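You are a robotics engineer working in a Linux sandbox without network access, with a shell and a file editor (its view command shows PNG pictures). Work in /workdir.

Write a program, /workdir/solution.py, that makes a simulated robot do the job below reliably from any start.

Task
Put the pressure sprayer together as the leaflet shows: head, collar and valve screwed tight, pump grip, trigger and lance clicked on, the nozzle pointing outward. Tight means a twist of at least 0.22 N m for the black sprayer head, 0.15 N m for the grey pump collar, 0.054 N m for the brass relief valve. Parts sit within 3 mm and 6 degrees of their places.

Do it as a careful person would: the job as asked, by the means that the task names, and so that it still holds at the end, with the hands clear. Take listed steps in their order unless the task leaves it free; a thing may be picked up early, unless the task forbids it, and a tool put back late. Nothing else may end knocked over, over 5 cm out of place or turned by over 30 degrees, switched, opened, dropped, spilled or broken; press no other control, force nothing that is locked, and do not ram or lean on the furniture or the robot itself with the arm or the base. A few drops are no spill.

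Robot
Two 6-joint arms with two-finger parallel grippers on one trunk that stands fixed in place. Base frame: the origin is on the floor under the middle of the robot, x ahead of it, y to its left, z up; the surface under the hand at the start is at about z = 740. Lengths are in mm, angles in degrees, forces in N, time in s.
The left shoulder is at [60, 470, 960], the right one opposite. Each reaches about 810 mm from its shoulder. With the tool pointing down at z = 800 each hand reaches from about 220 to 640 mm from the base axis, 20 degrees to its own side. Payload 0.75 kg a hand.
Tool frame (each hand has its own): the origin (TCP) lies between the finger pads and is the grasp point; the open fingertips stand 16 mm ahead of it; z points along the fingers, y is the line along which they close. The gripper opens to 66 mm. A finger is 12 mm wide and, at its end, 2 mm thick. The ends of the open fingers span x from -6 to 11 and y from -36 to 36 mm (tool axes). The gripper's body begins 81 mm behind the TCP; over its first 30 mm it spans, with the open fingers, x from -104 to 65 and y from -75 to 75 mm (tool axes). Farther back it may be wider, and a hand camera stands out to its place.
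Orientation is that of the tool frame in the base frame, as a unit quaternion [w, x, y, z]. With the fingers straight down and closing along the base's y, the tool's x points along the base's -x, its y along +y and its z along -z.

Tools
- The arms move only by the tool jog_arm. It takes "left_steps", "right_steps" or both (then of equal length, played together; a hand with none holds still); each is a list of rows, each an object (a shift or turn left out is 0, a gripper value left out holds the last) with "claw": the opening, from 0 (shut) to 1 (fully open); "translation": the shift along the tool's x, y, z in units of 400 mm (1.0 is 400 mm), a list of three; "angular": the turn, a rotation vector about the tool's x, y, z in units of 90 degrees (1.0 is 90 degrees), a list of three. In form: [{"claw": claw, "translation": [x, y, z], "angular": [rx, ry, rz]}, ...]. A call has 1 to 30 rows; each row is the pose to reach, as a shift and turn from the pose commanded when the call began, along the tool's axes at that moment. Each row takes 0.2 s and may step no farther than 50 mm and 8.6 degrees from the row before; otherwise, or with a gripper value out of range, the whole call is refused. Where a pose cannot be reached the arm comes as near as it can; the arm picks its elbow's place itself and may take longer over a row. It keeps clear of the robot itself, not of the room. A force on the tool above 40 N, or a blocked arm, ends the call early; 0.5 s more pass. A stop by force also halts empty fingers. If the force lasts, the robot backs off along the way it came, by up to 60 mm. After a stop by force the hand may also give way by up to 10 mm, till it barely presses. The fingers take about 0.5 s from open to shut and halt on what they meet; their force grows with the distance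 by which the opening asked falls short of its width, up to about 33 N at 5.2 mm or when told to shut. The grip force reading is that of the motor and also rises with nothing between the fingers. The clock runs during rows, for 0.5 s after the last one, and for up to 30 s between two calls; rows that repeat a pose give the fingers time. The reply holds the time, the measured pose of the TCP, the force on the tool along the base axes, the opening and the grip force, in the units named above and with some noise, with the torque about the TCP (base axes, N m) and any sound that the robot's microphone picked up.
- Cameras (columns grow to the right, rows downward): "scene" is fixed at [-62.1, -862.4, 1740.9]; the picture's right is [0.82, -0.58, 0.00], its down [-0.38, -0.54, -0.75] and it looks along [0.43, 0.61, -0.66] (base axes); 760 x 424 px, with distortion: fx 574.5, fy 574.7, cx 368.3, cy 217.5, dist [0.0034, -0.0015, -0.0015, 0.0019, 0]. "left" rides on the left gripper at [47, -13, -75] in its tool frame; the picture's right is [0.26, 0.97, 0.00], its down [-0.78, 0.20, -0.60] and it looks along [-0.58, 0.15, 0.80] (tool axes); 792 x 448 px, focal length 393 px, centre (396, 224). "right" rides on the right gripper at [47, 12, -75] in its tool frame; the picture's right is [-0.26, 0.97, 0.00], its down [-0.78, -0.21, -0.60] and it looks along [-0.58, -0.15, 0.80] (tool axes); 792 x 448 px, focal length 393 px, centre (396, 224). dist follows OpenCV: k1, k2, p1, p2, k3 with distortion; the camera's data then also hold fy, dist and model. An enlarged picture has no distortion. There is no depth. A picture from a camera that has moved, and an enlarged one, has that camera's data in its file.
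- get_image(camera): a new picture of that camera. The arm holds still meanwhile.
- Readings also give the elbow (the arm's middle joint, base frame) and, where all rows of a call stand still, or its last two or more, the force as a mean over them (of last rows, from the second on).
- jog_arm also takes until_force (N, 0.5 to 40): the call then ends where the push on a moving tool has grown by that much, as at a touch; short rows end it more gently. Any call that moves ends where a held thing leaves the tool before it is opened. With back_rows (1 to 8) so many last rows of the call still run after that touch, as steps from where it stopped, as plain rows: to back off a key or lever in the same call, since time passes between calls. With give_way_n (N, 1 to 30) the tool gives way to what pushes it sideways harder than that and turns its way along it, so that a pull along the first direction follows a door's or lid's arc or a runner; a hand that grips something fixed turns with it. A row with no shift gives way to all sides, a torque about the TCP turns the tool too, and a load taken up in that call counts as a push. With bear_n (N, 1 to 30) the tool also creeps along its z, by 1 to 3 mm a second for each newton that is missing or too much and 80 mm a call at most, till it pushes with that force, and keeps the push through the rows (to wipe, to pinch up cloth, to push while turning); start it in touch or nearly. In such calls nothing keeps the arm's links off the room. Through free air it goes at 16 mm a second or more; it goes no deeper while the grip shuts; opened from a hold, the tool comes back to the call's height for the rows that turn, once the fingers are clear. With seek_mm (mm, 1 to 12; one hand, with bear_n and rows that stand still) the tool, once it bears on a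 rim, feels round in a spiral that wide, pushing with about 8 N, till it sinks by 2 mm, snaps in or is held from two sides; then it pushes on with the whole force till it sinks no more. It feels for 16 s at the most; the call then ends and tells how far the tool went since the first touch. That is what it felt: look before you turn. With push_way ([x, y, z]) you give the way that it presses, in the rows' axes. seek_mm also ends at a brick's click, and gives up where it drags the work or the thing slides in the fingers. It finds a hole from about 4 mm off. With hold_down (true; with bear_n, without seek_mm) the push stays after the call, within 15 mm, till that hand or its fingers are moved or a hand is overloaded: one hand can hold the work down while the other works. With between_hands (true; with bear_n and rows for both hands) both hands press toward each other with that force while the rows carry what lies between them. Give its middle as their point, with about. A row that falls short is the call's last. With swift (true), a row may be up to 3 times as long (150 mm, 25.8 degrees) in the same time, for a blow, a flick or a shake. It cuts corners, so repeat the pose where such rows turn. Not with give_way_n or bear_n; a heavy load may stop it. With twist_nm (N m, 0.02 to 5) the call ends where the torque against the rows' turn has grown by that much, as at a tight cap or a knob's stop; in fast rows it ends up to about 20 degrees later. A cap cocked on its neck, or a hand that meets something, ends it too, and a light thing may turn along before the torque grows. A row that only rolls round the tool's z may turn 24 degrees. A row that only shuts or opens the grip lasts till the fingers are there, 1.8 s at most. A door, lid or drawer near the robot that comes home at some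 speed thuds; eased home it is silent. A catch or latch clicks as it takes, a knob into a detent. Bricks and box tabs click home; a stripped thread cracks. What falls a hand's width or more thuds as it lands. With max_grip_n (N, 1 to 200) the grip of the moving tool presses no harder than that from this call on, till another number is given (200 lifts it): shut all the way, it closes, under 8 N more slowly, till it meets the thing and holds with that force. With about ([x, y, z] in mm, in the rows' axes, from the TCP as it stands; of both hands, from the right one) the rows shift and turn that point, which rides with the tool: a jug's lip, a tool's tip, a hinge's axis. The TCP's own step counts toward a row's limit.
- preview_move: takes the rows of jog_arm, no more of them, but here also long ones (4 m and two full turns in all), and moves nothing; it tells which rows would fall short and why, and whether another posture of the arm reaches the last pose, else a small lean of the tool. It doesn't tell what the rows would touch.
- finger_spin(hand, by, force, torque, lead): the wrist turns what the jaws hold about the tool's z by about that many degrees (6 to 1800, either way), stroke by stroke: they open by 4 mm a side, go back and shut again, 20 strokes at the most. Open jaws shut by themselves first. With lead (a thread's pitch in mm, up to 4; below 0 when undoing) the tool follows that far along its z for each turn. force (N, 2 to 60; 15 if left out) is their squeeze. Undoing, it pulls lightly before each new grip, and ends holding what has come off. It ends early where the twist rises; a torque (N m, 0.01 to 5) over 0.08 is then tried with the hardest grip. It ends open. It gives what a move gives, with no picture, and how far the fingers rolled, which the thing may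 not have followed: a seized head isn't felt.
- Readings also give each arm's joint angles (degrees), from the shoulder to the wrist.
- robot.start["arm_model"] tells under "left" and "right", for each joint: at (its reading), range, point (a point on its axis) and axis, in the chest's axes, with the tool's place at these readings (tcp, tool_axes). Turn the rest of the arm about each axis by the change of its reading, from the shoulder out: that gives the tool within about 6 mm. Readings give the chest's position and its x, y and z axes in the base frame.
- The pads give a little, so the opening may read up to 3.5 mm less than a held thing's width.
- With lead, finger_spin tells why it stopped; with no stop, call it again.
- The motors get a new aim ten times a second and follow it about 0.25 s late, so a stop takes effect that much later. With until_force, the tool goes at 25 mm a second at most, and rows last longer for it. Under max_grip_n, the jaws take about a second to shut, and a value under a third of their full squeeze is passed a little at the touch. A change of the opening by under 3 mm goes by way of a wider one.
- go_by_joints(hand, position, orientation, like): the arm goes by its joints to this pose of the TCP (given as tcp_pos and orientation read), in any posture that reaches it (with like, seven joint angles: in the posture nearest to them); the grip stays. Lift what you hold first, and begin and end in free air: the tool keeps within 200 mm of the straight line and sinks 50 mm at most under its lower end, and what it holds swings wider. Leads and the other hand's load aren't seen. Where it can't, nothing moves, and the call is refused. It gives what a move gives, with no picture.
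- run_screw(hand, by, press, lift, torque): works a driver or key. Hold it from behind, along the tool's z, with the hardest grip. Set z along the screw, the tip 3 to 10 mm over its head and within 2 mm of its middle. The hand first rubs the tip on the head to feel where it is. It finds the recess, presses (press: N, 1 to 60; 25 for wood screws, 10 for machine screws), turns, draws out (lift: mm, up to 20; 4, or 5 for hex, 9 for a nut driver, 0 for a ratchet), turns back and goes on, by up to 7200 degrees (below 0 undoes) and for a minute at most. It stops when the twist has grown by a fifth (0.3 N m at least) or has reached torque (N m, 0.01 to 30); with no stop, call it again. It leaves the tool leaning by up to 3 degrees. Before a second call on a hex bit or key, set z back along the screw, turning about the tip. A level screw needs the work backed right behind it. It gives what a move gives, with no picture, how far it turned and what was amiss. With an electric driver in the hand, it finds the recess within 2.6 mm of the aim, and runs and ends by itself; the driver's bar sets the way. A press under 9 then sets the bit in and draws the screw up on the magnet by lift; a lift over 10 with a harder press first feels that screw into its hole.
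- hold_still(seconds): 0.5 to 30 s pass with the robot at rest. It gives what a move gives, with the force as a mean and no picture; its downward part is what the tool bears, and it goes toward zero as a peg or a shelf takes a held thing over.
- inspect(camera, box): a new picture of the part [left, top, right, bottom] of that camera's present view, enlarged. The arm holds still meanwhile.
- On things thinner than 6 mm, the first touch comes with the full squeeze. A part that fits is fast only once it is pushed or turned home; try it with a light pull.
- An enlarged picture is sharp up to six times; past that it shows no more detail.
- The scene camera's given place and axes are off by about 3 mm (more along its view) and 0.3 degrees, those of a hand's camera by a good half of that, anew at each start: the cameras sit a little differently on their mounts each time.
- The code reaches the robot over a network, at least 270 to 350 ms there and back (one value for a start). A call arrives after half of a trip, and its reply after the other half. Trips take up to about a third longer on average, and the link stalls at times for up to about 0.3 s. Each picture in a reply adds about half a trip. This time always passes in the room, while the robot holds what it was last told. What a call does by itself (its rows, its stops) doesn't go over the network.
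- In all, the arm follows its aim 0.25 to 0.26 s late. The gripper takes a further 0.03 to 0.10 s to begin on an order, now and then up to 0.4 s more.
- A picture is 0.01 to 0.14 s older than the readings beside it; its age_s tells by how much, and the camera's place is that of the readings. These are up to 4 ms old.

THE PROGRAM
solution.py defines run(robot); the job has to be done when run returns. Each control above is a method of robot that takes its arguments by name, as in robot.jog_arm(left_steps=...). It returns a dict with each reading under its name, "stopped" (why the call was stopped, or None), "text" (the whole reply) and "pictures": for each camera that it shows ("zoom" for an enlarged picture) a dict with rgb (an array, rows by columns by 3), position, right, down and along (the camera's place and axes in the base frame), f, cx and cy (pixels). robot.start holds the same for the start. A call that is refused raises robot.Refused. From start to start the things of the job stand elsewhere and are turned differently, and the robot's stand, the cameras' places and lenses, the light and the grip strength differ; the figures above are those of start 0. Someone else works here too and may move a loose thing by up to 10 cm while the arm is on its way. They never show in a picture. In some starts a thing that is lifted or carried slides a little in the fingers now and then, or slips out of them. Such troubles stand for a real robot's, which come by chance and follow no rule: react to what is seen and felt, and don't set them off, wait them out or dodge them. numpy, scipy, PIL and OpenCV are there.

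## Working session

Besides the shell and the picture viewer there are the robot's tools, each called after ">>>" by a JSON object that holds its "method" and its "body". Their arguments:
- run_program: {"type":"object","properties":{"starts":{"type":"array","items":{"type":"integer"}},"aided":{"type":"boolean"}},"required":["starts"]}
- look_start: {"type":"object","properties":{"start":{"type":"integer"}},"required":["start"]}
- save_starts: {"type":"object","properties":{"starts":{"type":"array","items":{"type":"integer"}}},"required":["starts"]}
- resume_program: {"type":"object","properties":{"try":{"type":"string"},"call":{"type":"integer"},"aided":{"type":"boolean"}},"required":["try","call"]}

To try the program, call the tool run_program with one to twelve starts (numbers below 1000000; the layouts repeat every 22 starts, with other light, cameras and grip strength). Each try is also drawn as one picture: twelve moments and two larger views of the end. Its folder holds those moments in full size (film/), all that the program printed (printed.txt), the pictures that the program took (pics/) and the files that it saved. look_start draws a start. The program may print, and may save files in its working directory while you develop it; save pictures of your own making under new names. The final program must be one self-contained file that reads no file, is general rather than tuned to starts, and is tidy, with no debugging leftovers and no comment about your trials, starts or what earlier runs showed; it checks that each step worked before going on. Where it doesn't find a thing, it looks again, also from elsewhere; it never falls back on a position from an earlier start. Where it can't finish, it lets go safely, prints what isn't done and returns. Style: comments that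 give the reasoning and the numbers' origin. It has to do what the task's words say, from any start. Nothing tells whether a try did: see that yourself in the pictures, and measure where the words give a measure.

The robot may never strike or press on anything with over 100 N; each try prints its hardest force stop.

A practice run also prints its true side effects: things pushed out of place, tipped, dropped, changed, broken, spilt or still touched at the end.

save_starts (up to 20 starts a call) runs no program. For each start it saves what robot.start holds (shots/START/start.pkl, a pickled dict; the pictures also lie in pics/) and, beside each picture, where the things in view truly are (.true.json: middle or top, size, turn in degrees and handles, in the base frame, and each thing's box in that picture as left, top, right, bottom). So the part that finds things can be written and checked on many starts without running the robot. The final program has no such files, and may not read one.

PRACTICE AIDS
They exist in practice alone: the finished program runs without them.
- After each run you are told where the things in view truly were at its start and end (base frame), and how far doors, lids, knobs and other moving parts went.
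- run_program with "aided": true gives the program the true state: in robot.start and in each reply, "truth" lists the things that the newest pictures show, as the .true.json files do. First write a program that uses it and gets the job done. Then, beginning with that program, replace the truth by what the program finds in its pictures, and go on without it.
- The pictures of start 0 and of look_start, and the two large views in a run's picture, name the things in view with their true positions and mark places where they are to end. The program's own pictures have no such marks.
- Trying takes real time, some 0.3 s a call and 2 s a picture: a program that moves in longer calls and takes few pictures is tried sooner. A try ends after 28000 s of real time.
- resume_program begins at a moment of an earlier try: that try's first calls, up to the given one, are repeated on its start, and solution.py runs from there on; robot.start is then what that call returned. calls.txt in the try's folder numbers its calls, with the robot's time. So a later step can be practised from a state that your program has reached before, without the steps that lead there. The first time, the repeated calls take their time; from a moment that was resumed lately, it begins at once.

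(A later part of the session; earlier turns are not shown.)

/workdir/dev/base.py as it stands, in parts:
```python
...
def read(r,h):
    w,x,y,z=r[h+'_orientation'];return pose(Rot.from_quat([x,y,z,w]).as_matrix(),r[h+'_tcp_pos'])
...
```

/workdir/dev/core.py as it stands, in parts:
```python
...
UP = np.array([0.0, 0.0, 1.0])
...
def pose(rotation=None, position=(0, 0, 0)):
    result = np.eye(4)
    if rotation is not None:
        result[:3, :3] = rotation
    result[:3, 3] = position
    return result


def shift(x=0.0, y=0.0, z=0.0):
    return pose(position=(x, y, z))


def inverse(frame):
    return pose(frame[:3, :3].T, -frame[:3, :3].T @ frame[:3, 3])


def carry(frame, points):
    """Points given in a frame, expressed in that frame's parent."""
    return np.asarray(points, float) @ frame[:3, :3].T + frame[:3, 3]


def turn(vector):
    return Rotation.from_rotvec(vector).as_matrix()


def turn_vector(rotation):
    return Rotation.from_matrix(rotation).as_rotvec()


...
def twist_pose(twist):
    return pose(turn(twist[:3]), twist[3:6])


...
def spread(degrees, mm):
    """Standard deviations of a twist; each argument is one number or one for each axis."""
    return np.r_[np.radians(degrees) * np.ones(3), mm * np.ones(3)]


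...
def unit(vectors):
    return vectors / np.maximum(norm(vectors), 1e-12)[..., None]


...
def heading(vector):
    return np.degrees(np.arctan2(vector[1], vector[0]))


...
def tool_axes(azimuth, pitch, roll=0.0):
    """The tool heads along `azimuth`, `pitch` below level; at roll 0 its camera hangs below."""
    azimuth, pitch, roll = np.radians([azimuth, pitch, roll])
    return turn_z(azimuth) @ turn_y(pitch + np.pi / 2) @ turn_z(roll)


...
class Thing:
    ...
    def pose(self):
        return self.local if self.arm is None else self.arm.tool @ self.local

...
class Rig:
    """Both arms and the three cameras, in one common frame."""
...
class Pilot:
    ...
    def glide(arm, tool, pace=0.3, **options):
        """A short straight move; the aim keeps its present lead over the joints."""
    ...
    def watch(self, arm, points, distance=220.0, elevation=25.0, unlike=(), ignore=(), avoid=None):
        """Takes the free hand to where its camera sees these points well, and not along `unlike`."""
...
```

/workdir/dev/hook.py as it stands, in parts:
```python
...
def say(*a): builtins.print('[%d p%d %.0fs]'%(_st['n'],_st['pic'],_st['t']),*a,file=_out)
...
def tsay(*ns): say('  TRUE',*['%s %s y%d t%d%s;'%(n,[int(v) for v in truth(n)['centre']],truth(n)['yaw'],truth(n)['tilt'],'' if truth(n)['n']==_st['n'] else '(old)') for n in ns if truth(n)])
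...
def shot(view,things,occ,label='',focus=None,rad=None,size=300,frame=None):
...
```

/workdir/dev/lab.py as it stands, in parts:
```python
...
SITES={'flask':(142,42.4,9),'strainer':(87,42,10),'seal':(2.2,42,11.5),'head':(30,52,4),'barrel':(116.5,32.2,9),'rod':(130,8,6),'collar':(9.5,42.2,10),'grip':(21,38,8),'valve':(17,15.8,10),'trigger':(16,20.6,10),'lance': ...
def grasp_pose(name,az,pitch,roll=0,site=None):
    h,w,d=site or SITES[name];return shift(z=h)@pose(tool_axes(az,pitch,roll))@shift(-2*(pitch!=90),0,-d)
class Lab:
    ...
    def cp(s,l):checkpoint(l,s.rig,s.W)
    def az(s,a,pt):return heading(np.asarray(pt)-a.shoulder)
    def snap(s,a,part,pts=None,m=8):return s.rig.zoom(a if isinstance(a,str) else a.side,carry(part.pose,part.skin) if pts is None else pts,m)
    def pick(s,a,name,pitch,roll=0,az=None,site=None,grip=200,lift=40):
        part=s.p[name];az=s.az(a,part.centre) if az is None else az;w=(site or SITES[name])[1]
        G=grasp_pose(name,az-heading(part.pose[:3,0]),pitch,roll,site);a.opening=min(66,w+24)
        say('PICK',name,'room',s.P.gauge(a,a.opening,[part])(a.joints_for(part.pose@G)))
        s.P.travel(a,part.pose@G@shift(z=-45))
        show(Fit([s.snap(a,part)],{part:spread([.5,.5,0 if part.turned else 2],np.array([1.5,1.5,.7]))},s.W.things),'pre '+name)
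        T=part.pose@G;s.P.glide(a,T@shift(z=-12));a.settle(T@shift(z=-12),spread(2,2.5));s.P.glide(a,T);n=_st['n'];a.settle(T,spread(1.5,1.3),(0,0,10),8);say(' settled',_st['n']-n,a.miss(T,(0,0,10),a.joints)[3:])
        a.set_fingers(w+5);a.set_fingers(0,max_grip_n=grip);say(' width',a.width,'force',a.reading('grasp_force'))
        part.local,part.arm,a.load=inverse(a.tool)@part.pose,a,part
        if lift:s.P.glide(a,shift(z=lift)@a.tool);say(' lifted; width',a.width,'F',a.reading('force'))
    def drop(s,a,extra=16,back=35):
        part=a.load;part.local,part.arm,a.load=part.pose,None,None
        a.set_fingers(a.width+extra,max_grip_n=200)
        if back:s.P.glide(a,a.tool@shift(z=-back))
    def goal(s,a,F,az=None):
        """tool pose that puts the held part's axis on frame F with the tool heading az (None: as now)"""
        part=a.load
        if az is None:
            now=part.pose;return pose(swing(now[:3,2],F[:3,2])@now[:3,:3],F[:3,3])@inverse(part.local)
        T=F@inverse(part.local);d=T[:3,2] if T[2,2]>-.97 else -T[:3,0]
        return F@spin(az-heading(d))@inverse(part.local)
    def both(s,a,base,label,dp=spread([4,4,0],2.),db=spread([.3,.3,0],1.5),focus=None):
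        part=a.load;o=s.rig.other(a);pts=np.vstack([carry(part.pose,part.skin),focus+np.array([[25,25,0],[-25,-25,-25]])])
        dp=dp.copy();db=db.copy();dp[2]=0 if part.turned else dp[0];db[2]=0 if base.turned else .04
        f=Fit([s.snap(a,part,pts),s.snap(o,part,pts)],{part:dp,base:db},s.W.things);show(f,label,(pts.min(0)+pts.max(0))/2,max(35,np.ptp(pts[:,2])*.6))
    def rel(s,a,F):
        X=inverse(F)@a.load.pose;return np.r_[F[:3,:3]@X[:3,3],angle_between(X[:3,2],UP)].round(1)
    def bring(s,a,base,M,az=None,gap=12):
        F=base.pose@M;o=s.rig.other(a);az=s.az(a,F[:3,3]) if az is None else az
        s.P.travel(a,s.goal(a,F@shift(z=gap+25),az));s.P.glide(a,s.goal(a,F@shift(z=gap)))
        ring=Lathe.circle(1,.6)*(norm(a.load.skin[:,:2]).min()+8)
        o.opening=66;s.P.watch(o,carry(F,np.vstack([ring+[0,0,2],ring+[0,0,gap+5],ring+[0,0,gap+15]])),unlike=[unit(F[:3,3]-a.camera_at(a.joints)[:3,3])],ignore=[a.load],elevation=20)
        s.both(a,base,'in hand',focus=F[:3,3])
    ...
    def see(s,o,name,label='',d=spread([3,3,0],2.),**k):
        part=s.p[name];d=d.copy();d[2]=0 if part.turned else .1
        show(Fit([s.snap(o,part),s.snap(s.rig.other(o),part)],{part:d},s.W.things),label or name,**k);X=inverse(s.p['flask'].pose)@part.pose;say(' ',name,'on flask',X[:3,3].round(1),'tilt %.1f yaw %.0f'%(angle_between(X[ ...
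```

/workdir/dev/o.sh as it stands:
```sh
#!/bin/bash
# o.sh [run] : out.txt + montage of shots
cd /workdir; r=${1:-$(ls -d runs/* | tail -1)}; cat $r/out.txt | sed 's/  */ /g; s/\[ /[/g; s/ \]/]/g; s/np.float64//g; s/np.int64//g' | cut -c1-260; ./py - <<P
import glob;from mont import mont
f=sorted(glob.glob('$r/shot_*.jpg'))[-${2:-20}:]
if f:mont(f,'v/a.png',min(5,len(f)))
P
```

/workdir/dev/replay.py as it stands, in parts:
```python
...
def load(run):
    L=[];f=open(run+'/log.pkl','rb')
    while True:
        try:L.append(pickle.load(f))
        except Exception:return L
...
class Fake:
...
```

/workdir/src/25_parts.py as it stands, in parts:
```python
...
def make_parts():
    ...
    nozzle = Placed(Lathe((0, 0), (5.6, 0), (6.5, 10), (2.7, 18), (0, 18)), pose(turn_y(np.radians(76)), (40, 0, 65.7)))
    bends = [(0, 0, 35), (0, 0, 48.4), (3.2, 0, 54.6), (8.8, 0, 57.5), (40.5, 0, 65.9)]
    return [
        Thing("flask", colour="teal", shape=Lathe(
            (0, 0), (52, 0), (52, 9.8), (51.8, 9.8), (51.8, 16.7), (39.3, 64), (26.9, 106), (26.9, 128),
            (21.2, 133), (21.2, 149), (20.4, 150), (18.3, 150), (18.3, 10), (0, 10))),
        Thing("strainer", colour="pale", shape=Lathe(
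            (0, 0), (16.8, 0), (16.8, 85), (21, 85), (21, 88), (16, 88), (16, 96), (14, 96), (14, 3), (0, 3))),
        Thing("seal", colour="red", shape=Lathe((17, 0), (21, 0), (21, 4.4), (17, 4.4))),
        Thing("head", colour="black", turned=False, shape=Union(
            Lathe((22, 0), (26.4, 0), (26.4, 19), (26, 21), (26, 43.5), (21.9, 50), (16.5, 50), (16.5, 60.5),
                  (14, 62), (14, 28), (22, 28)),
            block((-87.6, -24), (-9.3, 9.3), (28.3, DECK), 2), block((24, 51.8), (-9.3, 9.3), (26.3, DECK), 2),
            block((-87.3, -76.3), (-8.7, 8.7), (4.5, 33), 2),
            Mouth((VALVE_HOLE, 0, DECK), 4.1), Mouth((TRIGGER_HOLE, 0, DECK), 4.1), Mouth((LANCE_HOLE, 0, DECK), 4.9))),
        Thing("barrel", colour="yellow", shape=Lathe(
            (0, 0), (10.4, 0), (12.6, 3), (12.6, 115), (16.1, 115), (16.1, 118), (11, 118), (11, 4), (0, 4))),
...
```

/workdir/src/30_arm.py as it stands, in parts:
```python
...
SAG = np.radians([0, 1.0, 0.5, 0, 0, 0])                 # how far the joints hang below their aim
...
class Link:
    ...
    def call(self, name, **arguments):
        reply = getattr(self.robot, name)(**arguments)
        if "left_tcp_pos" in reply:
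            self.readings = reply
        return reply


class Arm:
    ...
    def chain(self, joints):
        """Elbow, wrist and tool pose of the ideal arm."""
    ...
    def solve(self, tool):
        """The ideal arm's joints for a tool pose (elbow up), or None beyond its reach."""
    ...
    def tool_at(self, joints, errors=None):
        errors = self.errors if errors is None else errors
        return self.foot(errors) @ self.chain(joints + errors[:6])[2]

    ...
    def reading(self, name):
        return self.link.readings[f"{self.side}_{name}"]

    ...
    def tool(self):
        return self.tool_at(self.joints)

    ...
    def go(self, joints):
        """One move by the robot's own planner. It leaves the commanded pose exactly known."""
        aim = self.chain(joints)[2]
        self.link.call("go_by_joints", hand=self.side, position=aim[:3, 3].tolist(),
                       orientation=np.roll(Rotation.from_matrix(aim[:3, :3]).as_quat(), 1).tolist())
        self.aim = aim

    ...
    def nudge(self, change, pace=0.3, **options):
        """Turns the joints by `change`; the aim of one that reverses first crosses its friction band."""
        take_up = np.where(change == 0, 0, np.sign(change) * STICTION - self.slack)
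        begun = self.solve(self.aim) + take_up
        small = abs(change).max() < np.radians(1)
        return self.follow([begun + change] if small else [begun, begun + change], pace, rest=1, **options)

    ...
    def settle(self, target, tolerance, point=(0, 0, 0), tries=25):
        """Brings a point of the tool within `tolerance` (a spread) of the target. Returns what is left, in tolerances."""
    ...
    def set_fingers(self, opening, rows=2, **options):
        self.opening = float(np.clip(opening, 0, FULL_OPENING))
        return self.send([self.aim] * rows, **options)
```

```bash
cd /workdir && cat >> dev/lab.py <<'E'
    def raw(s,a,rows=1,down=True,**k):
        """rows: count of still rows, or list of (base shift, base turn deg about z)"""
        Rm=a.aim[:3,:3];Tt=a.tool[:3,:3]
        if isinstance(rows,int):rows=[((0,0,0),0)]*rows
        st=[dict(translation=(Tt.T@np.array(d,float)/400).tolist(),angular=(Tt.T@UP*t/90).tolist(),claw=a.opening/66) for d,t in rows]
        if 'bear_n' in k and down:k['push_way']=(-Tt.T@UP).tolist()
        t0=_st['t'];r=s.rig.link.call('jog_arm',**{a.side+'_steps':st},**k);s.lost(a)
        say('   raw',{n:v for n,v in k.items() if n!='push_way'},'%.1fs'%(_st['t']-t0),'F',a.reading('force'),'M',a.reading('moment'),'w',a.width);return r
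    def lost(s,a):a.aim=a.chain(a.joints-SAG)[2];a.slack=np.zeros(6)
    def reset(s,a):a.go(a.joints-SAG);a.slack=np.zeros(6)
    def fs(s,a,by,**k):
        t0=_st['t'];p0=a.tool;r=s.rig.link.call('finger_spin',hand=a.side,by=by,**k);s.lost(a);a.opening=a.width
        say('   spin',by,k,'%.1fs'%(_st['t']-t0),'moved',(a.tool[:3,3]-p0[:3,3]).round(1),np.degrees(turn_vector(a.tool[:3,:3]@p0[:3,:3].T)).round(1),'M',a.reading('moment'),'w',a.width);return r
E
cat > dev/x6.py <<'E'
def run(robot):
    s=Lab(robot,('016_start23','strainer'));L,R,P,p=s.L,s.R,s.P,s.p;fl=p['flask']
    F=fl.pose@shift(z=150)
    P.glide(L,s.goal(L,shift(3.5,0,3)@F));say(s.rel(L,F))
    s.raw(L,3,bear_n=3,seek_mm=5);say(s.rel(L,F));s.both(L,fl,'seek',focus=F[:3,3]);tsay('strainer','flask')
    s.raw(L,10,bear_n=3);say(s.rel(L,F));s.both(L,fl,'bear',focus=F[:3,3]);tsay('strainer','flask')
    s.raw(L,10,bear_n=3);say(s.rel(L,F));s.both(L,fl,'bear',focus=F[:3,3]);tsay('strainer','flask')
    s.drop(L);s.reset(L);s.see(R,'strainer',focus=F[:3,3],rad=40);s.cp('strainer_in')
    s.pick(L,'seal',75,az=heading(s.W.board.pose[:3,0]),grip=6);s.bring(L,p['strainer'],shift(z=96));tsay('seal');s.cp('seal')
E
./build dev/lab.py dev/x6.py
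```

```text
(no output)
```

>>> {"method": "resume_program", "body": {"try": "016_start23", "call": 89, "aided": true}}

```text
start 23: the program crashed; ended at 231 s after 22 calls; force stops 0; side effects: none; picture: runs/017_start23/film.png
truly, at the start (base frame, mm): teal sprayer flask middle [486.0, 43.0, 824.0], turned -66.0 degrees; white strainer tube middle [512.0, 429.0, 797.0], turned 64.0 degrees; red neck seal middle [470.0, 270.0, 759.0], turned -90.0 degrees; brass pump barrel middle [590.0, 378.0, 808.0], turned 150.0 degrees; piston rod middle [470.0, -90.0, 820.0], turned -90.0 degrees; black sprayer head middle [617.0, 183.0, 780.0], turned 157.0 degrees; grey pump collar middle [386.0, 162.0, 754.0], turned 158.0 degrees; yellow pump grip middle [309.0, -132.0, 755.0], turned -14.0 degrees; brass relief valve middle [478.0, -359.0, 761.0], turned -57.0 degrees; red thumb trigger middle [657.0, -86.0, 760.0], turned -86.0 degrees; brass spray lance middle [580.0, -285.0, 789.0], turned -90.0 degrees; sprayer kit board middle [560.0, 40.0, 776.0], turned -90.0 degrees
truly, at the end (base frame, mm): teal sprayer flask middle [341.0, -11.0, 815.0], turned -75.0 degrees; white strainer tube middle [233.0, 162.0, 759.0], turned 33.0 degrees; red neck seal middle [473.0, 271.0, 759.0], turned -85.0 degrees; brass pump barrel middle [590.0, 378.0, 808.0], turned 150.0 degrees; piston rod middle [470.0, -90.0, 820.0], turned -90.0 degrees; black sprayer head middle [616.0, 183.0, 780.0], turned 157.0 degrees; grey pump collar middle [386.0, 162.0, 754.0], turned 158.0 degrees; yellow pump grip middle [309.0, -132.0, 755.0], turned -14.0 degrees; brass relief valve middle [478.0, -359.0, 761.0], turned -57.0 degrees; red thumb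 trigger middle [657.0, -86.0, 760.0], turned -86.0 degrees; brass spray lance middle [580.0, -285.0, 789.0], turned -90.0 degrees; sprayer kit board middle [560.0, 40.0, 776.0], turned -90.0 degrees
Traceback (most recent call last):
  File "solution.py", line 1527, in run
    s.pick(L,'seal',75,az=heading(s.W.board.pose[:3,0]),grip=6);s.bring(L,p['strainer'],shift(z=96));tsay('seal');s.cp('seal')
    ~~~~~~^^^^^^^^^^^^^^^^^^^^^^^^^^^^^^^^^^^^^^^^^^^^^^^^^^^^^
  File "solution.py", line 1473, in pick
    if lift:s.P.glide(a,shift(z=lift)@a.tool);say(' lifted; width',a.width,'F',a.reading('force'))
            ~~~~~~~~~^^^^^^^^^^^^^^^^^^^^^^^^
  File "solution.py", line 1338, in glide
    return arm.follow([waypoints[0] - line[0] + joints] + waypoints, pace, rest=1, **options)
           ~~~~~~~~~~^^^^^^^^^^^^^^^^^^^^^^^^^^^^^^^^^^^^^^^^^^^^^^^^^^^^^^^^^^^^^^^^^^^^^^^^
  File "solution.py", line 622, in follow
    return self.send(aims[1:] + aims[-1:] * rest, **options)
           ~~~~~~~~~^^^^^^^^^^^^^^^^^^^^^^^^^^^^^^^^^^^^^^^^
  File "solution.py", line 603, in send
    raise Trouble(f"the {self.side} arm was stopped: {reply['stopped']}")
<run_path>.Trouble: the left arm was stopped: stopped in row 6 (left hand): the held thing left the tool; the commanded pose is now the measured one
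```

```bash
cd /workdir && ls runs | tail -2; dev/o.sh
```

```text
016_start23
017_start23
[90 p0 182s] [4.1 0.8 3.9 0.3]
[91 p0 200s] < jog_arm the left tool went since the first touch: [-2.2, 3.3, -2.3]
[91 p0 200s] raw {'bear_n': 3, 'seek_mm': 5} 18.0s F [7.2, -8.2, 9.3] M [0.05, -0.04, -0.14] w 39.9
[91 p0 200s] [5. 0.3 -1.7 2.]
[93 p2 200s] fit seek strainer q0.64 d[1.3 0.5 2.1] r[0.7 -1.7 0.] sd[0.2 0.1 0.2] flask q0.74 d[0. -0.3 0.1] r[0. 0.1 0.] sd[0.3 0.4 0.3] cam [-0.1 -0.5 -0.1]
[93 p2 200s] TRUE strainer [346, -10, 938] y15 t4; flask [341, -11, 815] y-75 t0;
[94 p2 204s] raw {'bear_n': 3} 4.3s F [5.3, -6.8, 7.8] M [0.15, 0.04, -0.08] w 39.9
[94 p2 204s] [5.7 0.6 0.3 3.2]
[96 p4 204s] fit bear strainer q0.63 d[1.1 0. 0.2] r[-0.1 -1.6 0.] sd[0.1 0.1 0.2] flask q0.72 d[0. 0.1 0.1] r[-0.1 0.1 0.] sd[0.3 0.4 0.3] cam [0.2 -0.4 -0.1]
[96 p4 204s] TRUE strainer [345, -9, 938] y15 t5; flask [341, -11, 815] y-75 t0;
[97 p4 208s] raw {'bear_n': 3} 4.3s F [3.3, -4.0, 6.8] M [0.11, 0.0, -0.08] w 39.9
[97 p4 208s] [6.5 -1.7 0.6 4.9]
[99 p6 208s] fit bear strainer q0.62 d[-0. 0. -0.1] r[0. 0.1 0.] sd[0.1 0.1 0.2] flask q0.75 d[-0.1 -0.1 -0.1] r[-0. 0.1 0.] sd[0.3 0.4 0.3] cam [0. -0.3 0.1]
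[99 p6 208s] TRUE strainer [345, -9, 938] y15 t5; flask [341, -11, 815] y-75 t0;
[101 p6 213s] < jog_arm heard: thud
[104 p8 214s] fit strainer strainer q0.16 d[-0.5 -0.4 3.2] r[-4.9 -2. -0.] sd[0.4 0.2 0.1] cam [0.1 0.1 -0.1]
[104 p8 214s] strainer on flask [4.2 -3.8 153.8] tilt 8.2 yaw -54
[104 p8 214s] TRUE strainer [233, 162, 759] y33 t87; flask [341, -11, 815] y-75 t0;
[104 p8 214s] CHECKPOINT strainer_in call 104
[104 p8 214s] PICK seal room 4.425342022159157
[106 p9 220s] fit pre seal seal q0.89 d[-0.3 -0.1 1.2] r[0.1 -0.2 0.] sd[0.2 0.1 0.3] cam []
[108 p9 225s] settled 0 [-0.5 0.76 -0.3]
[110 p9 229s] width 27.9 force 5.0
[111 p9 230s] < jog_arm stopped in row 6 (left hand): the held thing left the tool; the commanded pose is now the measured one stopped in row 6 (left hand): the held thing left the tool; the commanded pose is now the measured one
```

View /workdir/v/a.png

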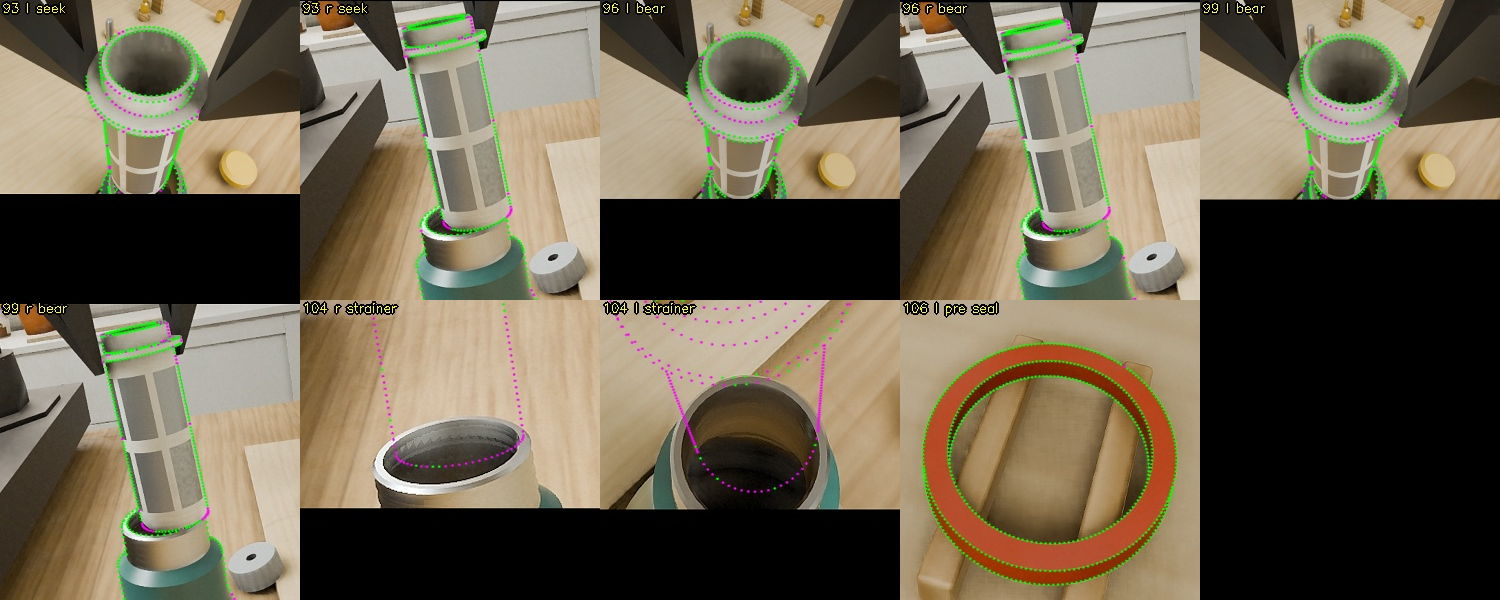

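```bash
cd /workdir
cat >> dev/lab.py <<'E'
    def sink(s,a,mm,pace=.3):
        """shoulder only; other aims to the middle of their bands"""
        q=a.joints;pt=a.load.local[:3,3];e=np.eye(6)[1]*1e-3;g=(carry(a.tool_at(q+e),pt)-carry(a.tool_at(q),pt))/1e-3
        c=np.zeros(6);c[1]=-mm/g[2];a.nudge(c)
    def enter(s,a,base,M,tol=.6,hover=1.5,need=2.5,push=6,tries=5,off=(0,0)):
        for k in range(tries):
            F=base.pose@M;pt=a.load.local[:3,3];n=_st['n'];G=shift(*off)@F
            if s.rel(a,F)[2]>hover+5:s.P.glide(a,s.goal(a,G@shift(z=hover+3)))
            a.settle(s.goal(a,G@shift(z=hover+.5)),spread(1.8,np.array([tol,tol,1.8])),pt);say(' hover',_st['n']-n,s.rel(a,F))
            z0=s.rel(a,F)[2]
            for i in range(int(np.ceil((z0+push)/2.5))):
                s.sink(a,2.5);say('   sink',s.rel(a,F),'F',a.reading('force'))
                if s.rel(a,F)[2]<-need-1:break
            s.both(a,base,'entered?',dp=spread([2,2,0],1.5),db=spread([.5,.5,0],1.),focus=F[:3,3]);F=base.pose@M;say('   seen',s.rel(a,F))
            if s.rel(a,F)[2]<-need:return True
            s.P.glide(a,shift(z=5)@a.tool);s.both(a,base,'again',dp=spread([2,2,0],1.5),focus=F[:3,3])
    def deep(s,a,base,M,depth,step=25):
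        F=base.pose@M
        for i in range(12):
            z=s.rel(a,F)[2]
            if z<-depth+2:break
            s.P.glide(a,s.goal(a,F@shift(z=max(z-step,-depth))),.15);say('   deep',s.rel(a,F),'F',a.reading('force'))
E
sed -i 's/def pick(s,a,name,pitch,roll=0,az=None,site=None,grip=200,lift=40):/def pick(s,a,name,pitch,roll=0,az=None,site=None,grip=200,lift=40,to=0):/; s/a.set_fingers(0,max_grip_n=grip)/a.set_fingers(to,3,max_grip_n=grip)/' dev/lab.py
cat > dev/x6.py <<'E'
def run(robot):
    s=Lab(robot,('016_start23','strainer'));L,R,P,p=s.L,s.R,s.P,s.p;fl=p['flask']
    M=shift(z=150);F=fl.pose@M
    assert s.enter(L,fl,M);s.deep(L,fl,M,77);tsay('strainer','flask')
    s.drop(L);s.see(R,'strainer',d=spread([1,1,0],np.array([1,1,6])),focus=F[:3,3],rad=40);s.cp('strainer_in')
    s.pick(L,'seal',88,az=heading(s.W.board.pose[:3,0]),to=39.5,site=(2.2,42,12));s.bring(L,p['strainer'],shift(z=96));tsay('seal');s.cp('seal')
E
./build dev/lab.py dev/x6.py
```

```text
(no output)
```

>>> {"method": "resume_program", "body": {"try": "016_start23", "call": 89, "aided": true}}

```text
start 23: the program ran to its end; ended at 235 s after 34 calls; force stops 0; side effects: none; picture: runs/018_start23/film.png
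truly, at the start (base frame, mm): teal sprayer flask middle [486.0, 43.0, 824.0], turned -66.0 degrees; white strainer tube middle [512.0, 429.0, 797.0], turned 64.0 degrees; red neck seal middle [470.0, 270.0, 759.0], turned -90.0 degrees; brass pump barrel middle [590.0, 378.0, 808.0], turned 150.0 degrees; piston rod middle [470.0, -90.0, 820.0], turned -90.0 degrees; black sprayer head middle [617.0, 183.0, 780.0], turned 157.0 degrees; grey pump collar middle [386.0, 162.0, 754.0], turned 158.0 degrees; yellow pump grip middle [309.0, -132.0, 755.0], turned -14.0 degrees; brass relief valve middle [478.0, -359.0, 761.0], turned -57.0 degrees; red thumb trigger middle [657.0, -86.0, 760.0], turned -86.0 degrees; brass spray lance middle [580.0, -285.0, 789.0], turned -90.0 degrees; sprayer kit board middle [560.0, 40.0, 776.0], turned -90.0 degrees
truly, at the end (base frame, mm): teal sprayer flask middle [341.0, -11.0, 815.0], turned -75.0 degrees; white strainer tube middle [340.0, -10.0, 853.0], turned 10.0 degrees; red neck seal middle [469.0, 270.0, 759.0], turned -110.0 degrees; brass pump barrel middle [590.0, 378.0, 808.0], turned 150.0 degrees; piston rod middle [470.0, -90.0, 820.0], turned -90.0 degrees; black sprayer head middle [617.0, 183.0, 780.0], turned 157.0 degrees; grey pump collar middle [386.0, 162.0, 754.0], turned 158.0 degrees; yellow pump grip middle [309.0, -132.0, 755.0], turned -14.0 degrees; brass relief valve middle [478.0, -359.0, 761.0], turned -57.0 degrees; red thumb trigger middle [657.0, -86.0, 760.0], turned -86.0 degrees; brass spray lance middle [580.0, -285.0, 789.0], turned -90.0 degrees; sprayer kit board middle [560.0, 40.0, 776.0], turned -90.0 degrees; sprayer leaflet middle [841.0, -120.0, 873.0], turned -92.0 degrees
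```

```bash
cd /workdir && dev/o.sh
```

```text
[96 p0 190s] hover 7 [-0.1 0.3 2.7 0.9]
[97 p0 191s] sink [-0.8 0.5 2.6 1.] F [-3.6, 7.6, -0.9]
[98 p0 192s] sink [-0.6 0.2 0.9 1.] F [-2.4, 2.9, 1.5]
[99 p0 193s] sink [-1.8 2. -3.7 1.9] F [-5.5, 11.9, -3.5]
[101 p2 193s] fit entered? strainer q0.64 d[0.3 0.1 -0.1] r[-0. -0.4 0.] sd[0.2 0.1 0.2] flask q0.67 d[-0.4 0.2 0.1] r[0. 0. 0.] sd[0.3 0.4 0.3] cam [-0.3 0.3 -0.3]
[101 p2 193s] seen [-1.1 1.3 -3.9 1.5]
[102 p2 197s] deep [2.1 -2.2 -27.2 0.6] F [5.8, -13.4, 2.7]
[103 p2 200s] deep [2. -1.4 -48.1 0.6] F [1.2, -1.5, 3.7]
[104 p2 202s] deep [0.4 0.3 -73.1 0.3] F [0.1, -1.6, 3.2]
[105 p2 204s] deep [-0.7 1.1 -76.5 0.2] F [-4.2, 5.9, 1.0]
[105 p2 204s] TRUE strainer [340, -10, 861] y10 t0; flask [341, -11, 815] y-75 t0;
[109 p4 207s] fit strainer strainer q0.60 d[0.6 -0. -8.8] r[0.2 0. -0.] sd[0.4 0.3 0.2] cam [0.6 -0.4 -0.7]
[109 p4 207s] strainer on flask [-0.2 0.8 64.7] tilt 0.4 yaw -54
[109 p4 207s] TRUE strainer [340, -10, 853] y10 t0; flask [341, -11, 815] y-75 t0;
[109 p4 207s] CHECKPOINT strainer_in call 109
[109 p4 207s] PICK seal room 5.500302466010794
[111 p5 213s] fit pre seal seal q0.87 d[-0.2 -0. 1.4] r[0.1 -0.3 -0.] sd[0.1 0.1 0.3] cam []
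[115 p5 219s] settled 2 [-0.84 -0.18 0.67]
[117 p5 223s] width 39.3 force 0.0
[118 p5 225s] lifted; width 39.3 F [0.3, 0.3, -4.3]
[123 p7 234s] fit in hand seal q0.27 d[-0.5 -2.4 -7.3] r[3.6 -2.7 0.] sd[0.1 0.1 0.2] strainer q0.67 d[-0.8 -0.2 0.5] r[-0. -0. -0.] sd[0.2 0.2 0.2] cam [-0.2 0.1 -0.]
[123 p7 234s] TRUE seal [469, 270, 759] y-110 t0;
[123 p7 234s] CHECKPOINT seal call 123
```

View /workdir/v/a.png

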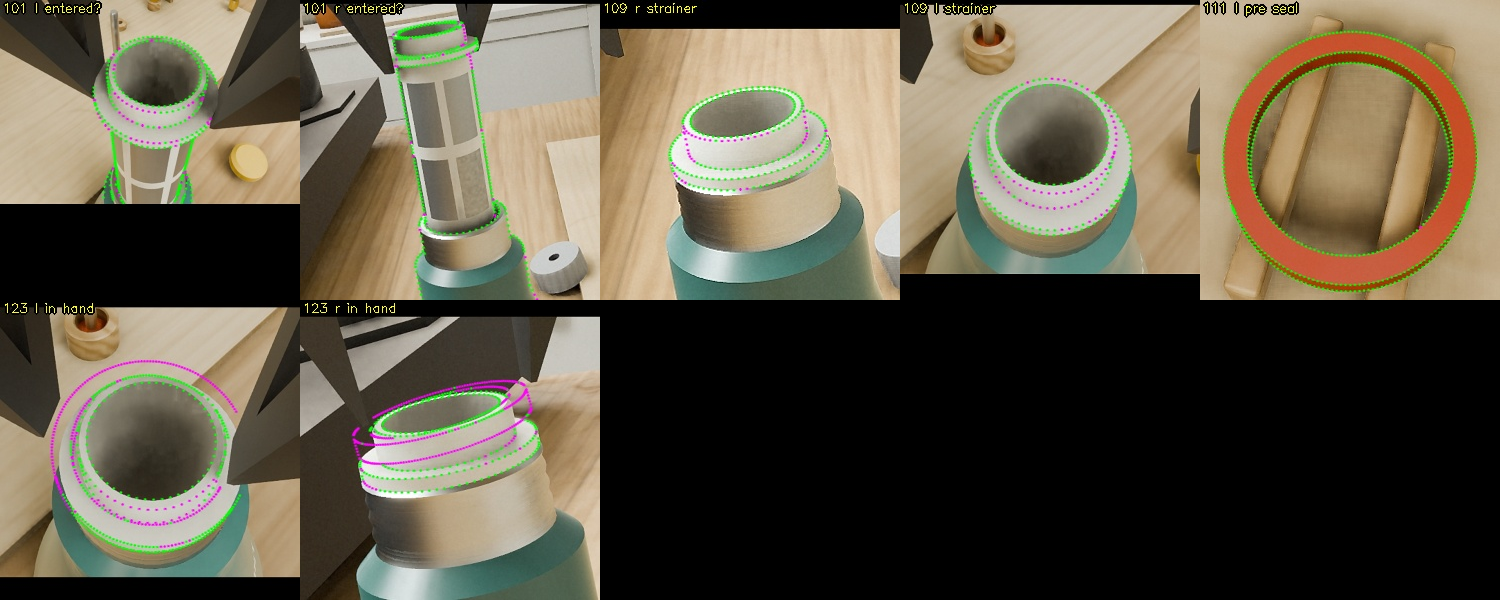

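```bash
cd /workdir && cat > dev/jl.py <<'E'
from replay import *
run,cp,side=sys.argv[1:4];S=pickle.load(open(cp,'rb'));rig=Rig(Fake(pickle.load(open(S['start'],'rb'))));a=rig.arms[side];a.aim=S['arms'][side][0]
L=load(run);q0=None;a0=None
for i,(n,k,r) in enumerate(L):
    if 'left_tcp_pos' in r:rig.link.readings=r
    if side+'_steps' in k:
        w=k[side+'_steps'][-1];a.aim=a.aim@twist_pose(np.r_[np.array(w['angular'])*np.pi/2,np.array(w['translation'])*400])
    q=a.joints;aq=a.solve(a.aim)
    if q0 is not None and i<int(sys.argv[4]):print(S['n']+i,n[:4],'daim',np.degrees(aq-a0),'dq',np.degrees(q-q0),'lead',np.degrees(aq-q))
    q0,a0=q,aq
print(np.degrees(q))
E
./py dev/jl.py runs/018_start23 runs/016_start23/cp_strainer.pkl left 17; ./py dev/jl.py runs/016_start23 runs/016_start23/cp_strainer.pkl left 0; grep -n "aim" dev/x4.py | head
```

```text
90 jog_ daim [-0.    1.48  0.   -0.56 -0.26 -0.11] dq [ 0.01  0.23 -0.   -0.54  0.21 -0.17] lead [ 0.02 -0.69 -0.52 -0.05 -0.31 -0.16]
91 jog_ daim [ 0.    0.11 -0.    0.   -0.41  0.  ] dq [ 0.01  0.32 -0.03 -0.03 -0.88 -0.02] lead [ 0.01 -0.9  -0.5  -0.02  0.16 -0.15]
92 jog_ daim [ 0.   -1.3   0.    0.    0.42 -0.  ] dq [-0.    0.04 -0.06 -0.01  0.66  0.06] lead [ 0.01 -2.24 -0.44 -0.01 -0.07 -0.21]
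93 jog_ daim [-0.  -0.1  0.   0.  -0.4 -0. ] dq [-0.   -0.09  0.1   0.   -0.06 -0.01] lead [ 0.02 -2.25 -0.54 -0.01 -0.41 -0.2 ]
94 jog_ daim [ 0.   -0.08 -0.   -0.   -0.22  0.  ] dq [ 0.01 -0.11 -0.04 -0.12 -0.41 -0.04] lead [ 0.01 -2.23 -0.5   0.11 -0.21 -0.15]
95 jog_ daim [ 0.   0.   0.   0.3  0.3 -0. ] dq [ 0.    0.02 -0.14  0.32  0.21  0.01] lead [ 0.   -2.25 -0.36  0.08 -0.12 -0.17]
96 jog_ daim [ 0.    1.25  0.   -0.34  0.03  0.38] dq [ 0.02 -0.   -0.   -0.21  0.12  0.02] lead [-0.01 -1.   -0.35 -0.05 -0.21  0.2 ]
97 jog_ daim [ 0.    0.26  0.    0.   -0.   -0.  ] dq [-0.01 -0.02  0.06 -0.08  0.06  0.04] lead [-0.01 -0.72 -0.42  0.04 -0.27  0.16]
98 jog_ daim [ 0.    0.26 -0.   -0.    0.   -0.  ] dq [-0.    0.1   0.15  0.   -0.25 -0.02] lead [-0.01 -0.56 -0.57  0.03 -0.02  0.17]
99 jog_ daim [ 0.    0.26  0.    0.   -0.    0.  ] dq [-0.02  0.69 -0.44  0.02  0.67 -0.03] lead [ 0.02 -1.   -0.12  0.01 -0.69  0.2 ]
100 insp daim [0. 0. 0. 0. 0. 0.] dq [0. 0. 0. 0. 0. 0.] lead [ 0.02 -1.   -0.12  0.01 -0.69  0.2 ]
101 insp daim [0. 0. 0. 0. 0. 0.] dq [0. 0. 0. 0. 0. 0.] lead [ 0.02 -1.   -0.12  0.01 -0.69  0.2 ]
102 jog_ daim [ 0.28 -3.    8.1  -0.01 -7.97 -0.01] dq [ 0.07 -1.77  7.79  0.05 -8.04  0.02] lead [ 0.23 -2.23  0.18 -0.04 -0.63  0.17]
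103 jog_ daim [-0.13  1.59  3.98 -0.05 -3.86 -0.12] dq [-0.02  0.19  3.66  0.09 -3.85 -0.01] lead [ 0.13 -0.82  0.5  -0.18 -0.64  0.06]
104 jog_ daim [ 0.01  0.96  3.08 -0.16 -3.49  0.03] dq [-0.01  0.69  3.59 -0.08 -3.97 -0.07] lead [ 0.15 -0.55 -0.01 -0.26 -0.16  0.17]
105 jog_ daim [-0.    0.43 -0.65 -0.09 -0.13 -0.03] dq [ 0.01  0.4  -0.12 -0.12  0.2  -0.  ] lead [ 0.14 -0.52 -0.54 -0.22 -0.49  0.15]
[-62.18  45.79  45.97   6.5   86.93  -0.43]
[-61.73  37.    50.51   4.84  82.69   0.36]
18:          say(side,GAIN,N,'aim-q',np.degrees(a.solve(a.aim)-a.joints-a.slack));say('   down',D)
```

```bash
cd /workdir && cat > dev/x6.py <<'E'
def run(robot):
    s=Lab(robot,('018_start23','strainer_in'));L,R,P,p=s.L,s.R,s.P,s.p;fl=p['flask'];se=p['seal']
    s.pick(L,'seal',90,az=heading(s.W.board.pose[:3,0]),to=44,site=(2.2,42,11),lift=0)
    P.watch(R,carry(se.pose,se.skin[::5]),200,ignore=[se])
    for w in (41,38,35):
        L.set_fingers(w,4);say(L.width,L.reading('grasp_force'))
        for a in (L,R):shot(s.snap(a,se),[se],[],'w%d'%w)
    P.glide(L,shift(z=15)@L.tool);tsay('seal')
    for w in (35,38.2):
        L.set_fingers(w,4);say(L.width,L.reading('grasp_force'))
        for a in (L,R):shot(s.snap(a,se),[se],[],'w%d'%w)
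        tsay('seal')
E
./build dev/lab.py dev/x6.py
```

```text
(no output)
```

>>> {"method": "resume_program", "body": {"try": "018_start23", "call": 109, "aided": true}}

```text
start 23: the program ran to its end; ended at 246 s after 28 calls; force stops 0; side effects: none; picture: runs/019_start23/film.png
truly, at the start (base frame, mm): teal sprayer flask middle [486.0, 43.0, 824.0], turned -66.0 degrees; white strainer tube middle [512.0, 429.0, 797.0], turned 64.0 degrees; red neck seal middle [470.0, 270.0, 759.0], turned -90.0 degrees; brass pump barrel middle [590.0, 378.0, 808.0], turned 150.0 degrees; piston rod middle [470.0, -90.0, 820.0], turned -90.0 degrees; black sprayer head middle [617.0, 183.0, 780.0], turned 157.0 degrees; grey pump collar middle [386.0, 162.0, 754.0], turned 158.0 degrees; yellow pump grip middle [309.0, -132.0, 755.0], turned -14.0 degrees; brass relief valve middle [478.0, -359.0, 761.0], turned -57.0 degrees; red thumb trigger middle [657.0, -86.0, 760.0], turned -86.0 degrees; brass spray lance middle [580.0, -285.0, 789.0], turned -90.0 degrees; sprayer kit board middle [560.0, 40.0, 776.0], turned -90.0 degrees
truly, at the end (base frame, mm): teal sprayer flask middle [341.0, -11.0, 815.0], turned -75.0 degrees; white strainer tube middle [340.0, -10.0, 853.0], turned 10.0 degrees; red neck seal middle [472.0, 269.0, 759.0], turned -96.0 degrees; brass pump barrel middle [590.0, 378.0, 808.0], turned 150.0 degrees; piston rod middle [470.0, -90.0, 820.0], turned -90.0 degrees; black sprayer head middle [617.0, 183.0, 780.0], turned 157.0 degrees; grey pump collar middle [386.0, 162.0, 754.0], turned 158.0 degrees; yellow pump grip middle [309.0, -132.0, 755.0], turned -14.0 degrees; brass relief valve middle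 [478.0, -359.0, 761.0], turned -57.0 degrees; red thumb trigger middle [657.0, -86.0, 760.0], turned -86.0 degrees; brass spray lance middle [580.0, -285.0, 789.0], turned -90.0 degrees; sprayer kit board middle [560.0, 40.0, 776.0], turned -90.0 degrees
```

```bash
cd /workdir; dev/o.sh
```

```text
[109 p0 208s] PICK seal room 4.607740384637168
[111 p1 212s] fit pre seal seal q0.88 d[-0.1 0.1 1.5] r[0.1 -0.3 0.] sd[0.1 0.1 0.3] cam []
[118 p1 223s] settled 5 [-0.99 0.65 -0.27]
[120 p1 226s] width 43.5 force 0.0
[122 p1 231s] 40.8 0.6
[125 p3 235s] 28.8 1.1
[128 p5 238s] 34.2 1.4
[131 p7 241s] TRUE seal [472, 269, 759] y-96 t0;
[132 p7 242s] 34.2 0.1
[134 p9 242s] TRUE seal [472, 269, 759] y-96 t0;
[135 p9 245s] 38.1 0.1
[137 p11 245s] TRUE seal [472, 269, 759] y-96 t0;
```

View /workdir/v/a.png

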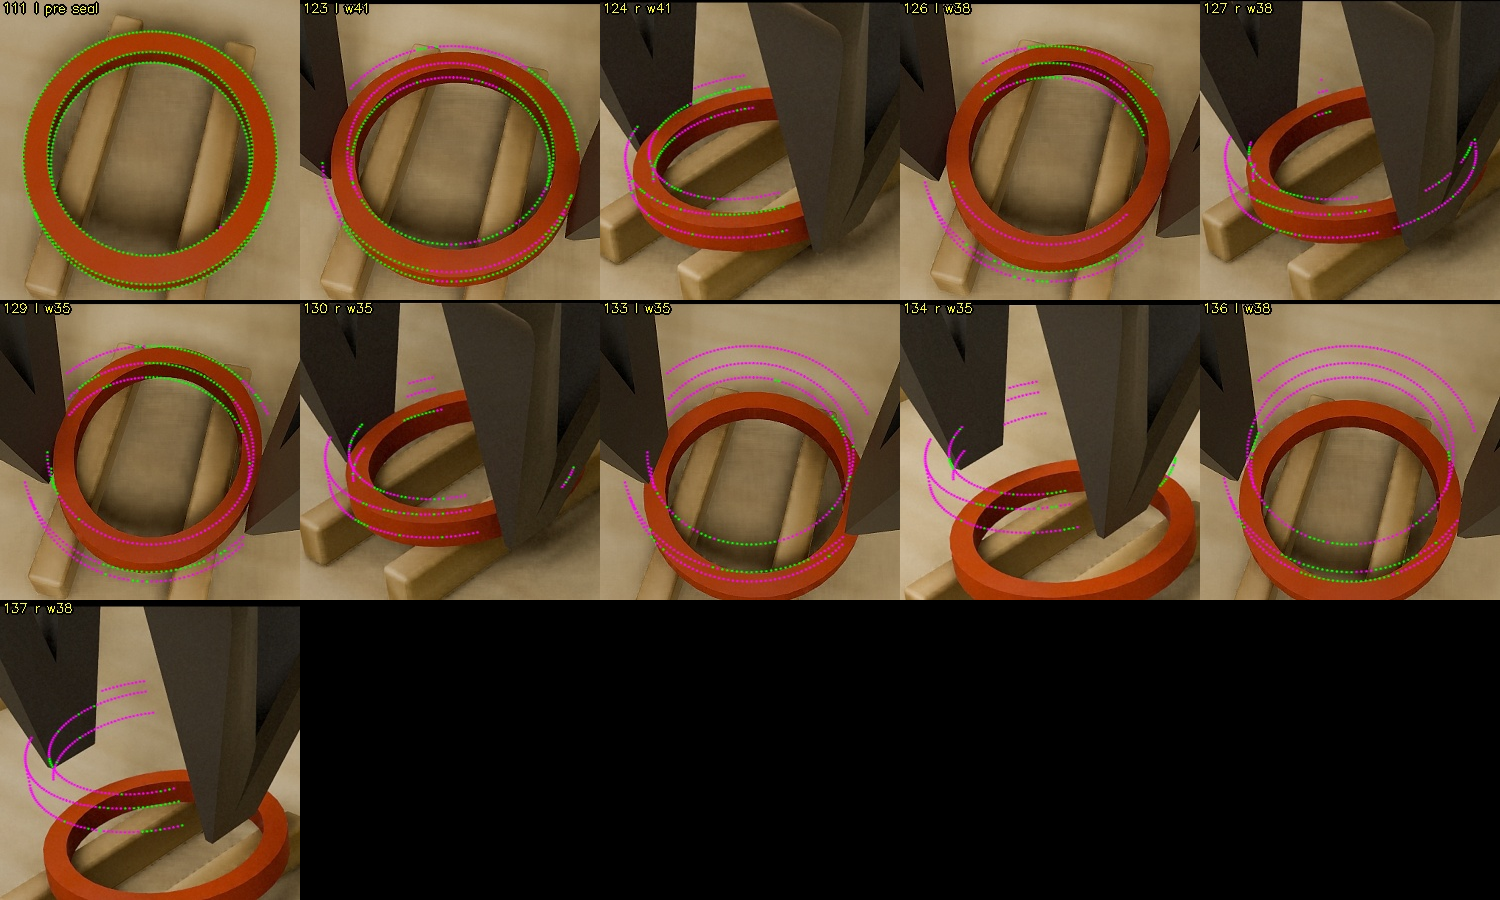

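```bash
cd /workdir
sed -i 's/Lathe((17, 0), (21, 0), (21, 4.4), (17, 4.4))/Lathe((17.2, 0), (21.2, 0), (21.2, 4.2), (17.2, 4.2))/' src/25_parts.py
python3 - <<'E'
s=open('/workdir/dev/lab.py').read()
s=s.replace("h,w,d=site or SITES[name];return shift(z=h)@pose(tool_axes(az,pitch,roll))@shift(-2*(pitch!=90),0,-d)","h,w,d,*o=site or SITES[name];return shift(z=h)@pose(tool_axes(az,pitch,roll))@shift(*(o or (-2*(pitch!=90),0)),-d)")
open('/workdir/dev/lab.py','w').write(s)
E
cat > dev/x6.py <<'E'
def run(robot):
    s=Lab(robot,('018_start23','strainer_in'));L,R,P,p=s.L,s.R,s.P,s.p;fl=p['flask'];se=p['seal'];st=p['strainer']
    s.pick(L,'seal',90,90,az=heading(s.W.board.pose[:3,0]),site=(2.1,4,13,-5,19.2),grip=12)
    M=shift(z=96);s.bring(L,st,M,az=s.az(L,fl.centre)-90,gap=14);tsay('seal');s.cp('seal')
    F=st.pose@M;d=unit((se.pose[:3,3]-carry(L.tool,[5,0,13]))*[1,1,0]);say('d',d)
    def at(off,z,tilt=12):
        T=s.goal(L,F)@se.local;return pose(turn(np.cross(UP,d)*np.radians(tilt))@T[:3,:3],T[:3,3]+d*off+UP*z)@inverse(se.local)
    pt=se.local[:3,3]
    for off,z in ((3,7),(2.5,-.5),(-1,-1)):
        P.glide(L,at(off,z));n=_st['n'];L.settle(at(off,z),spread(3,1.),pt,6);say(_st['n']-n,s.rel(L,F),L.reading('force'))
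        s.both(L,st,'hook',dp=spread([2,2,0],1.),focus=F[:3,3])
    s.drop(L,8);s.see(R,'seal',d=spread([6,6,0],np.array([1,1,5])),focus=F[:3,3],rad=40);s.cp('seal_in')
E
./build dev/lab.py dev/x6.py
```

```text
(no output)
```

>>> {"method": "resume_program", "body": {"try": "018_start23", "call": 109, "aided": true}}

```text
start 23: the program crashed; ended at 232 s after 15 calls; force stops 0; side effects: sp seal is still touched; picture: runs/020_start23/film.png
truly, at the start (base frame, mm): teal sprayer flask middle [486.0, 43.0, 824.0], turned -66.0 degrees; white strainer tube middle [512.0, 429.0, 797.0], turned 64.0 degrees; red neck seal middle [470.0, 270.0, 759.0], turned -90.0 degrees; brass pump barrel middle [590.0, 378.0, 808.0], turned 150.0 degrees; piston rod middle [470.0, -90.0, 820.0], turned -90.0 degrees; black sprayer head middle [617.0, 183.0, 780.0], turned 157.0 degrees; grey pump collar middle [386.0, 162.0, 754.0], turned 158.0 degrees; yellow pump grip middle [309.0, -132.0, 755.0], turned -14.0 degrees; brass relief valve middle [478.0, -359.0, 761.0], turned -57.0 degrees; red thumb trigger middle [657.0, -86.0, 760.0], turned -86.0 degrees; brass spray lance middle [580.0, -285.0, 789.0], turned -90.0 degrees; sprayer kit board middle [560.0, 40.0, 776.0], turned -90.0 degrees
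truly, at the end (base frame, mm): teal sprayer flask middle [341.0, -11.0, 815.0], turned -75.0 degrees; white strainer tube middle [340.0, -10.0, 853.0], turned 10.0 degrees; red neck seal middle [468.0, 273.0, 787.0], turned -87.0 degrees; brass pump barrel middle [590.0, 378.0, 808.0], turned 150.0 degrees; piston rod middle [470.0, -90.0, 820.0], turned -90.0 degrees; black sprayer head middle [617.0, 183.0, 780.0], turned 157.0 degrees; grey pump collar middle [387.0, 162.0, 754.0], turned 158.0 degrees; yellow pump grip middle [309.0, -132.0, 755.0], turned -14.0 degrees; brass relief valve middle [478.0, -359.0, 761.0], turned -57.0 degrees; red thumb trigger middle [657.0, -86.0, 760.0], turned -86.0 degrees; brass spray lance middle [580.0, -285.0, 789.0], turned -90.0 degrees; sprayer kit board middle [560.0, 40.0, 776.0], turned -90.0 degrees
Traceback (most recent call last):
  File "solution.py", line 1544, in run
    M=shift(z=96);s.bring(L,st,M,az=s.az(L,fl.centre)-90,gap=14);tsay('seal');s.cp('seal')
                  ~~~~~~~^^^^^^^^^^^^^^^^^^^^^^^^^^^^^^^^^^^^^^^
  File "solution.py", line 1493, in bring
    s.P.travel(a,s.goal(a,F@shift(z=gap+25),az));s.P.glide(a,s.goal(a,F@shift(z=gap)))
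    ~~~~~~~~~~^^^^^^^^^^^^^^^^^^^^^^^^^^^^^^^^^^
  File "solution.py", line 1324, in travel
    raise Trouble(f"no free way for the {arm.side} arm")
<run_path>.Trouble: no free way for the left arm
```

```bash
cd /workdir; dev/o.sh
```

```text
[109 p0 208s] PICK seal room 1.9133905079433537
[111 p1 212s] fit pre seal seal q0.87 d[0.1 0.5 0.5] r[-0. 0.1 0.] sd[0.1 0.1 0.3] cam []
[121 p1 227s] settled 8 [-0.51 2.01 -1.62]
[123 p1 230s] width 4.2 force 14.2
[124 p1 232s] lifted; width 4.2 F [1.1, 0.2, -4.5]
```

View /workdir/v/a.png

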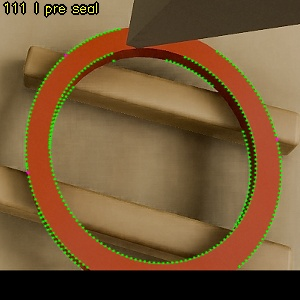

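```bash
cd /workdir && sed -i "s/s.pick(L,'seal',90,90,az=heading(s.W.board.pose\[:3,0\]),site=(2.1,4,13,-5,19.2),grip=12)/s.pick(L,'seal',78,0,az=heading(s.W.board.pose[:3,0])-90,site=(2.1,4,13,-5,19.2),grip=12)/; s/az=s.az(L,fl.centre)-90,gap=14/gap=14/" dev/x6.py && ./build dev/lab.py dev/x6.py
```

```text
(no output)
```

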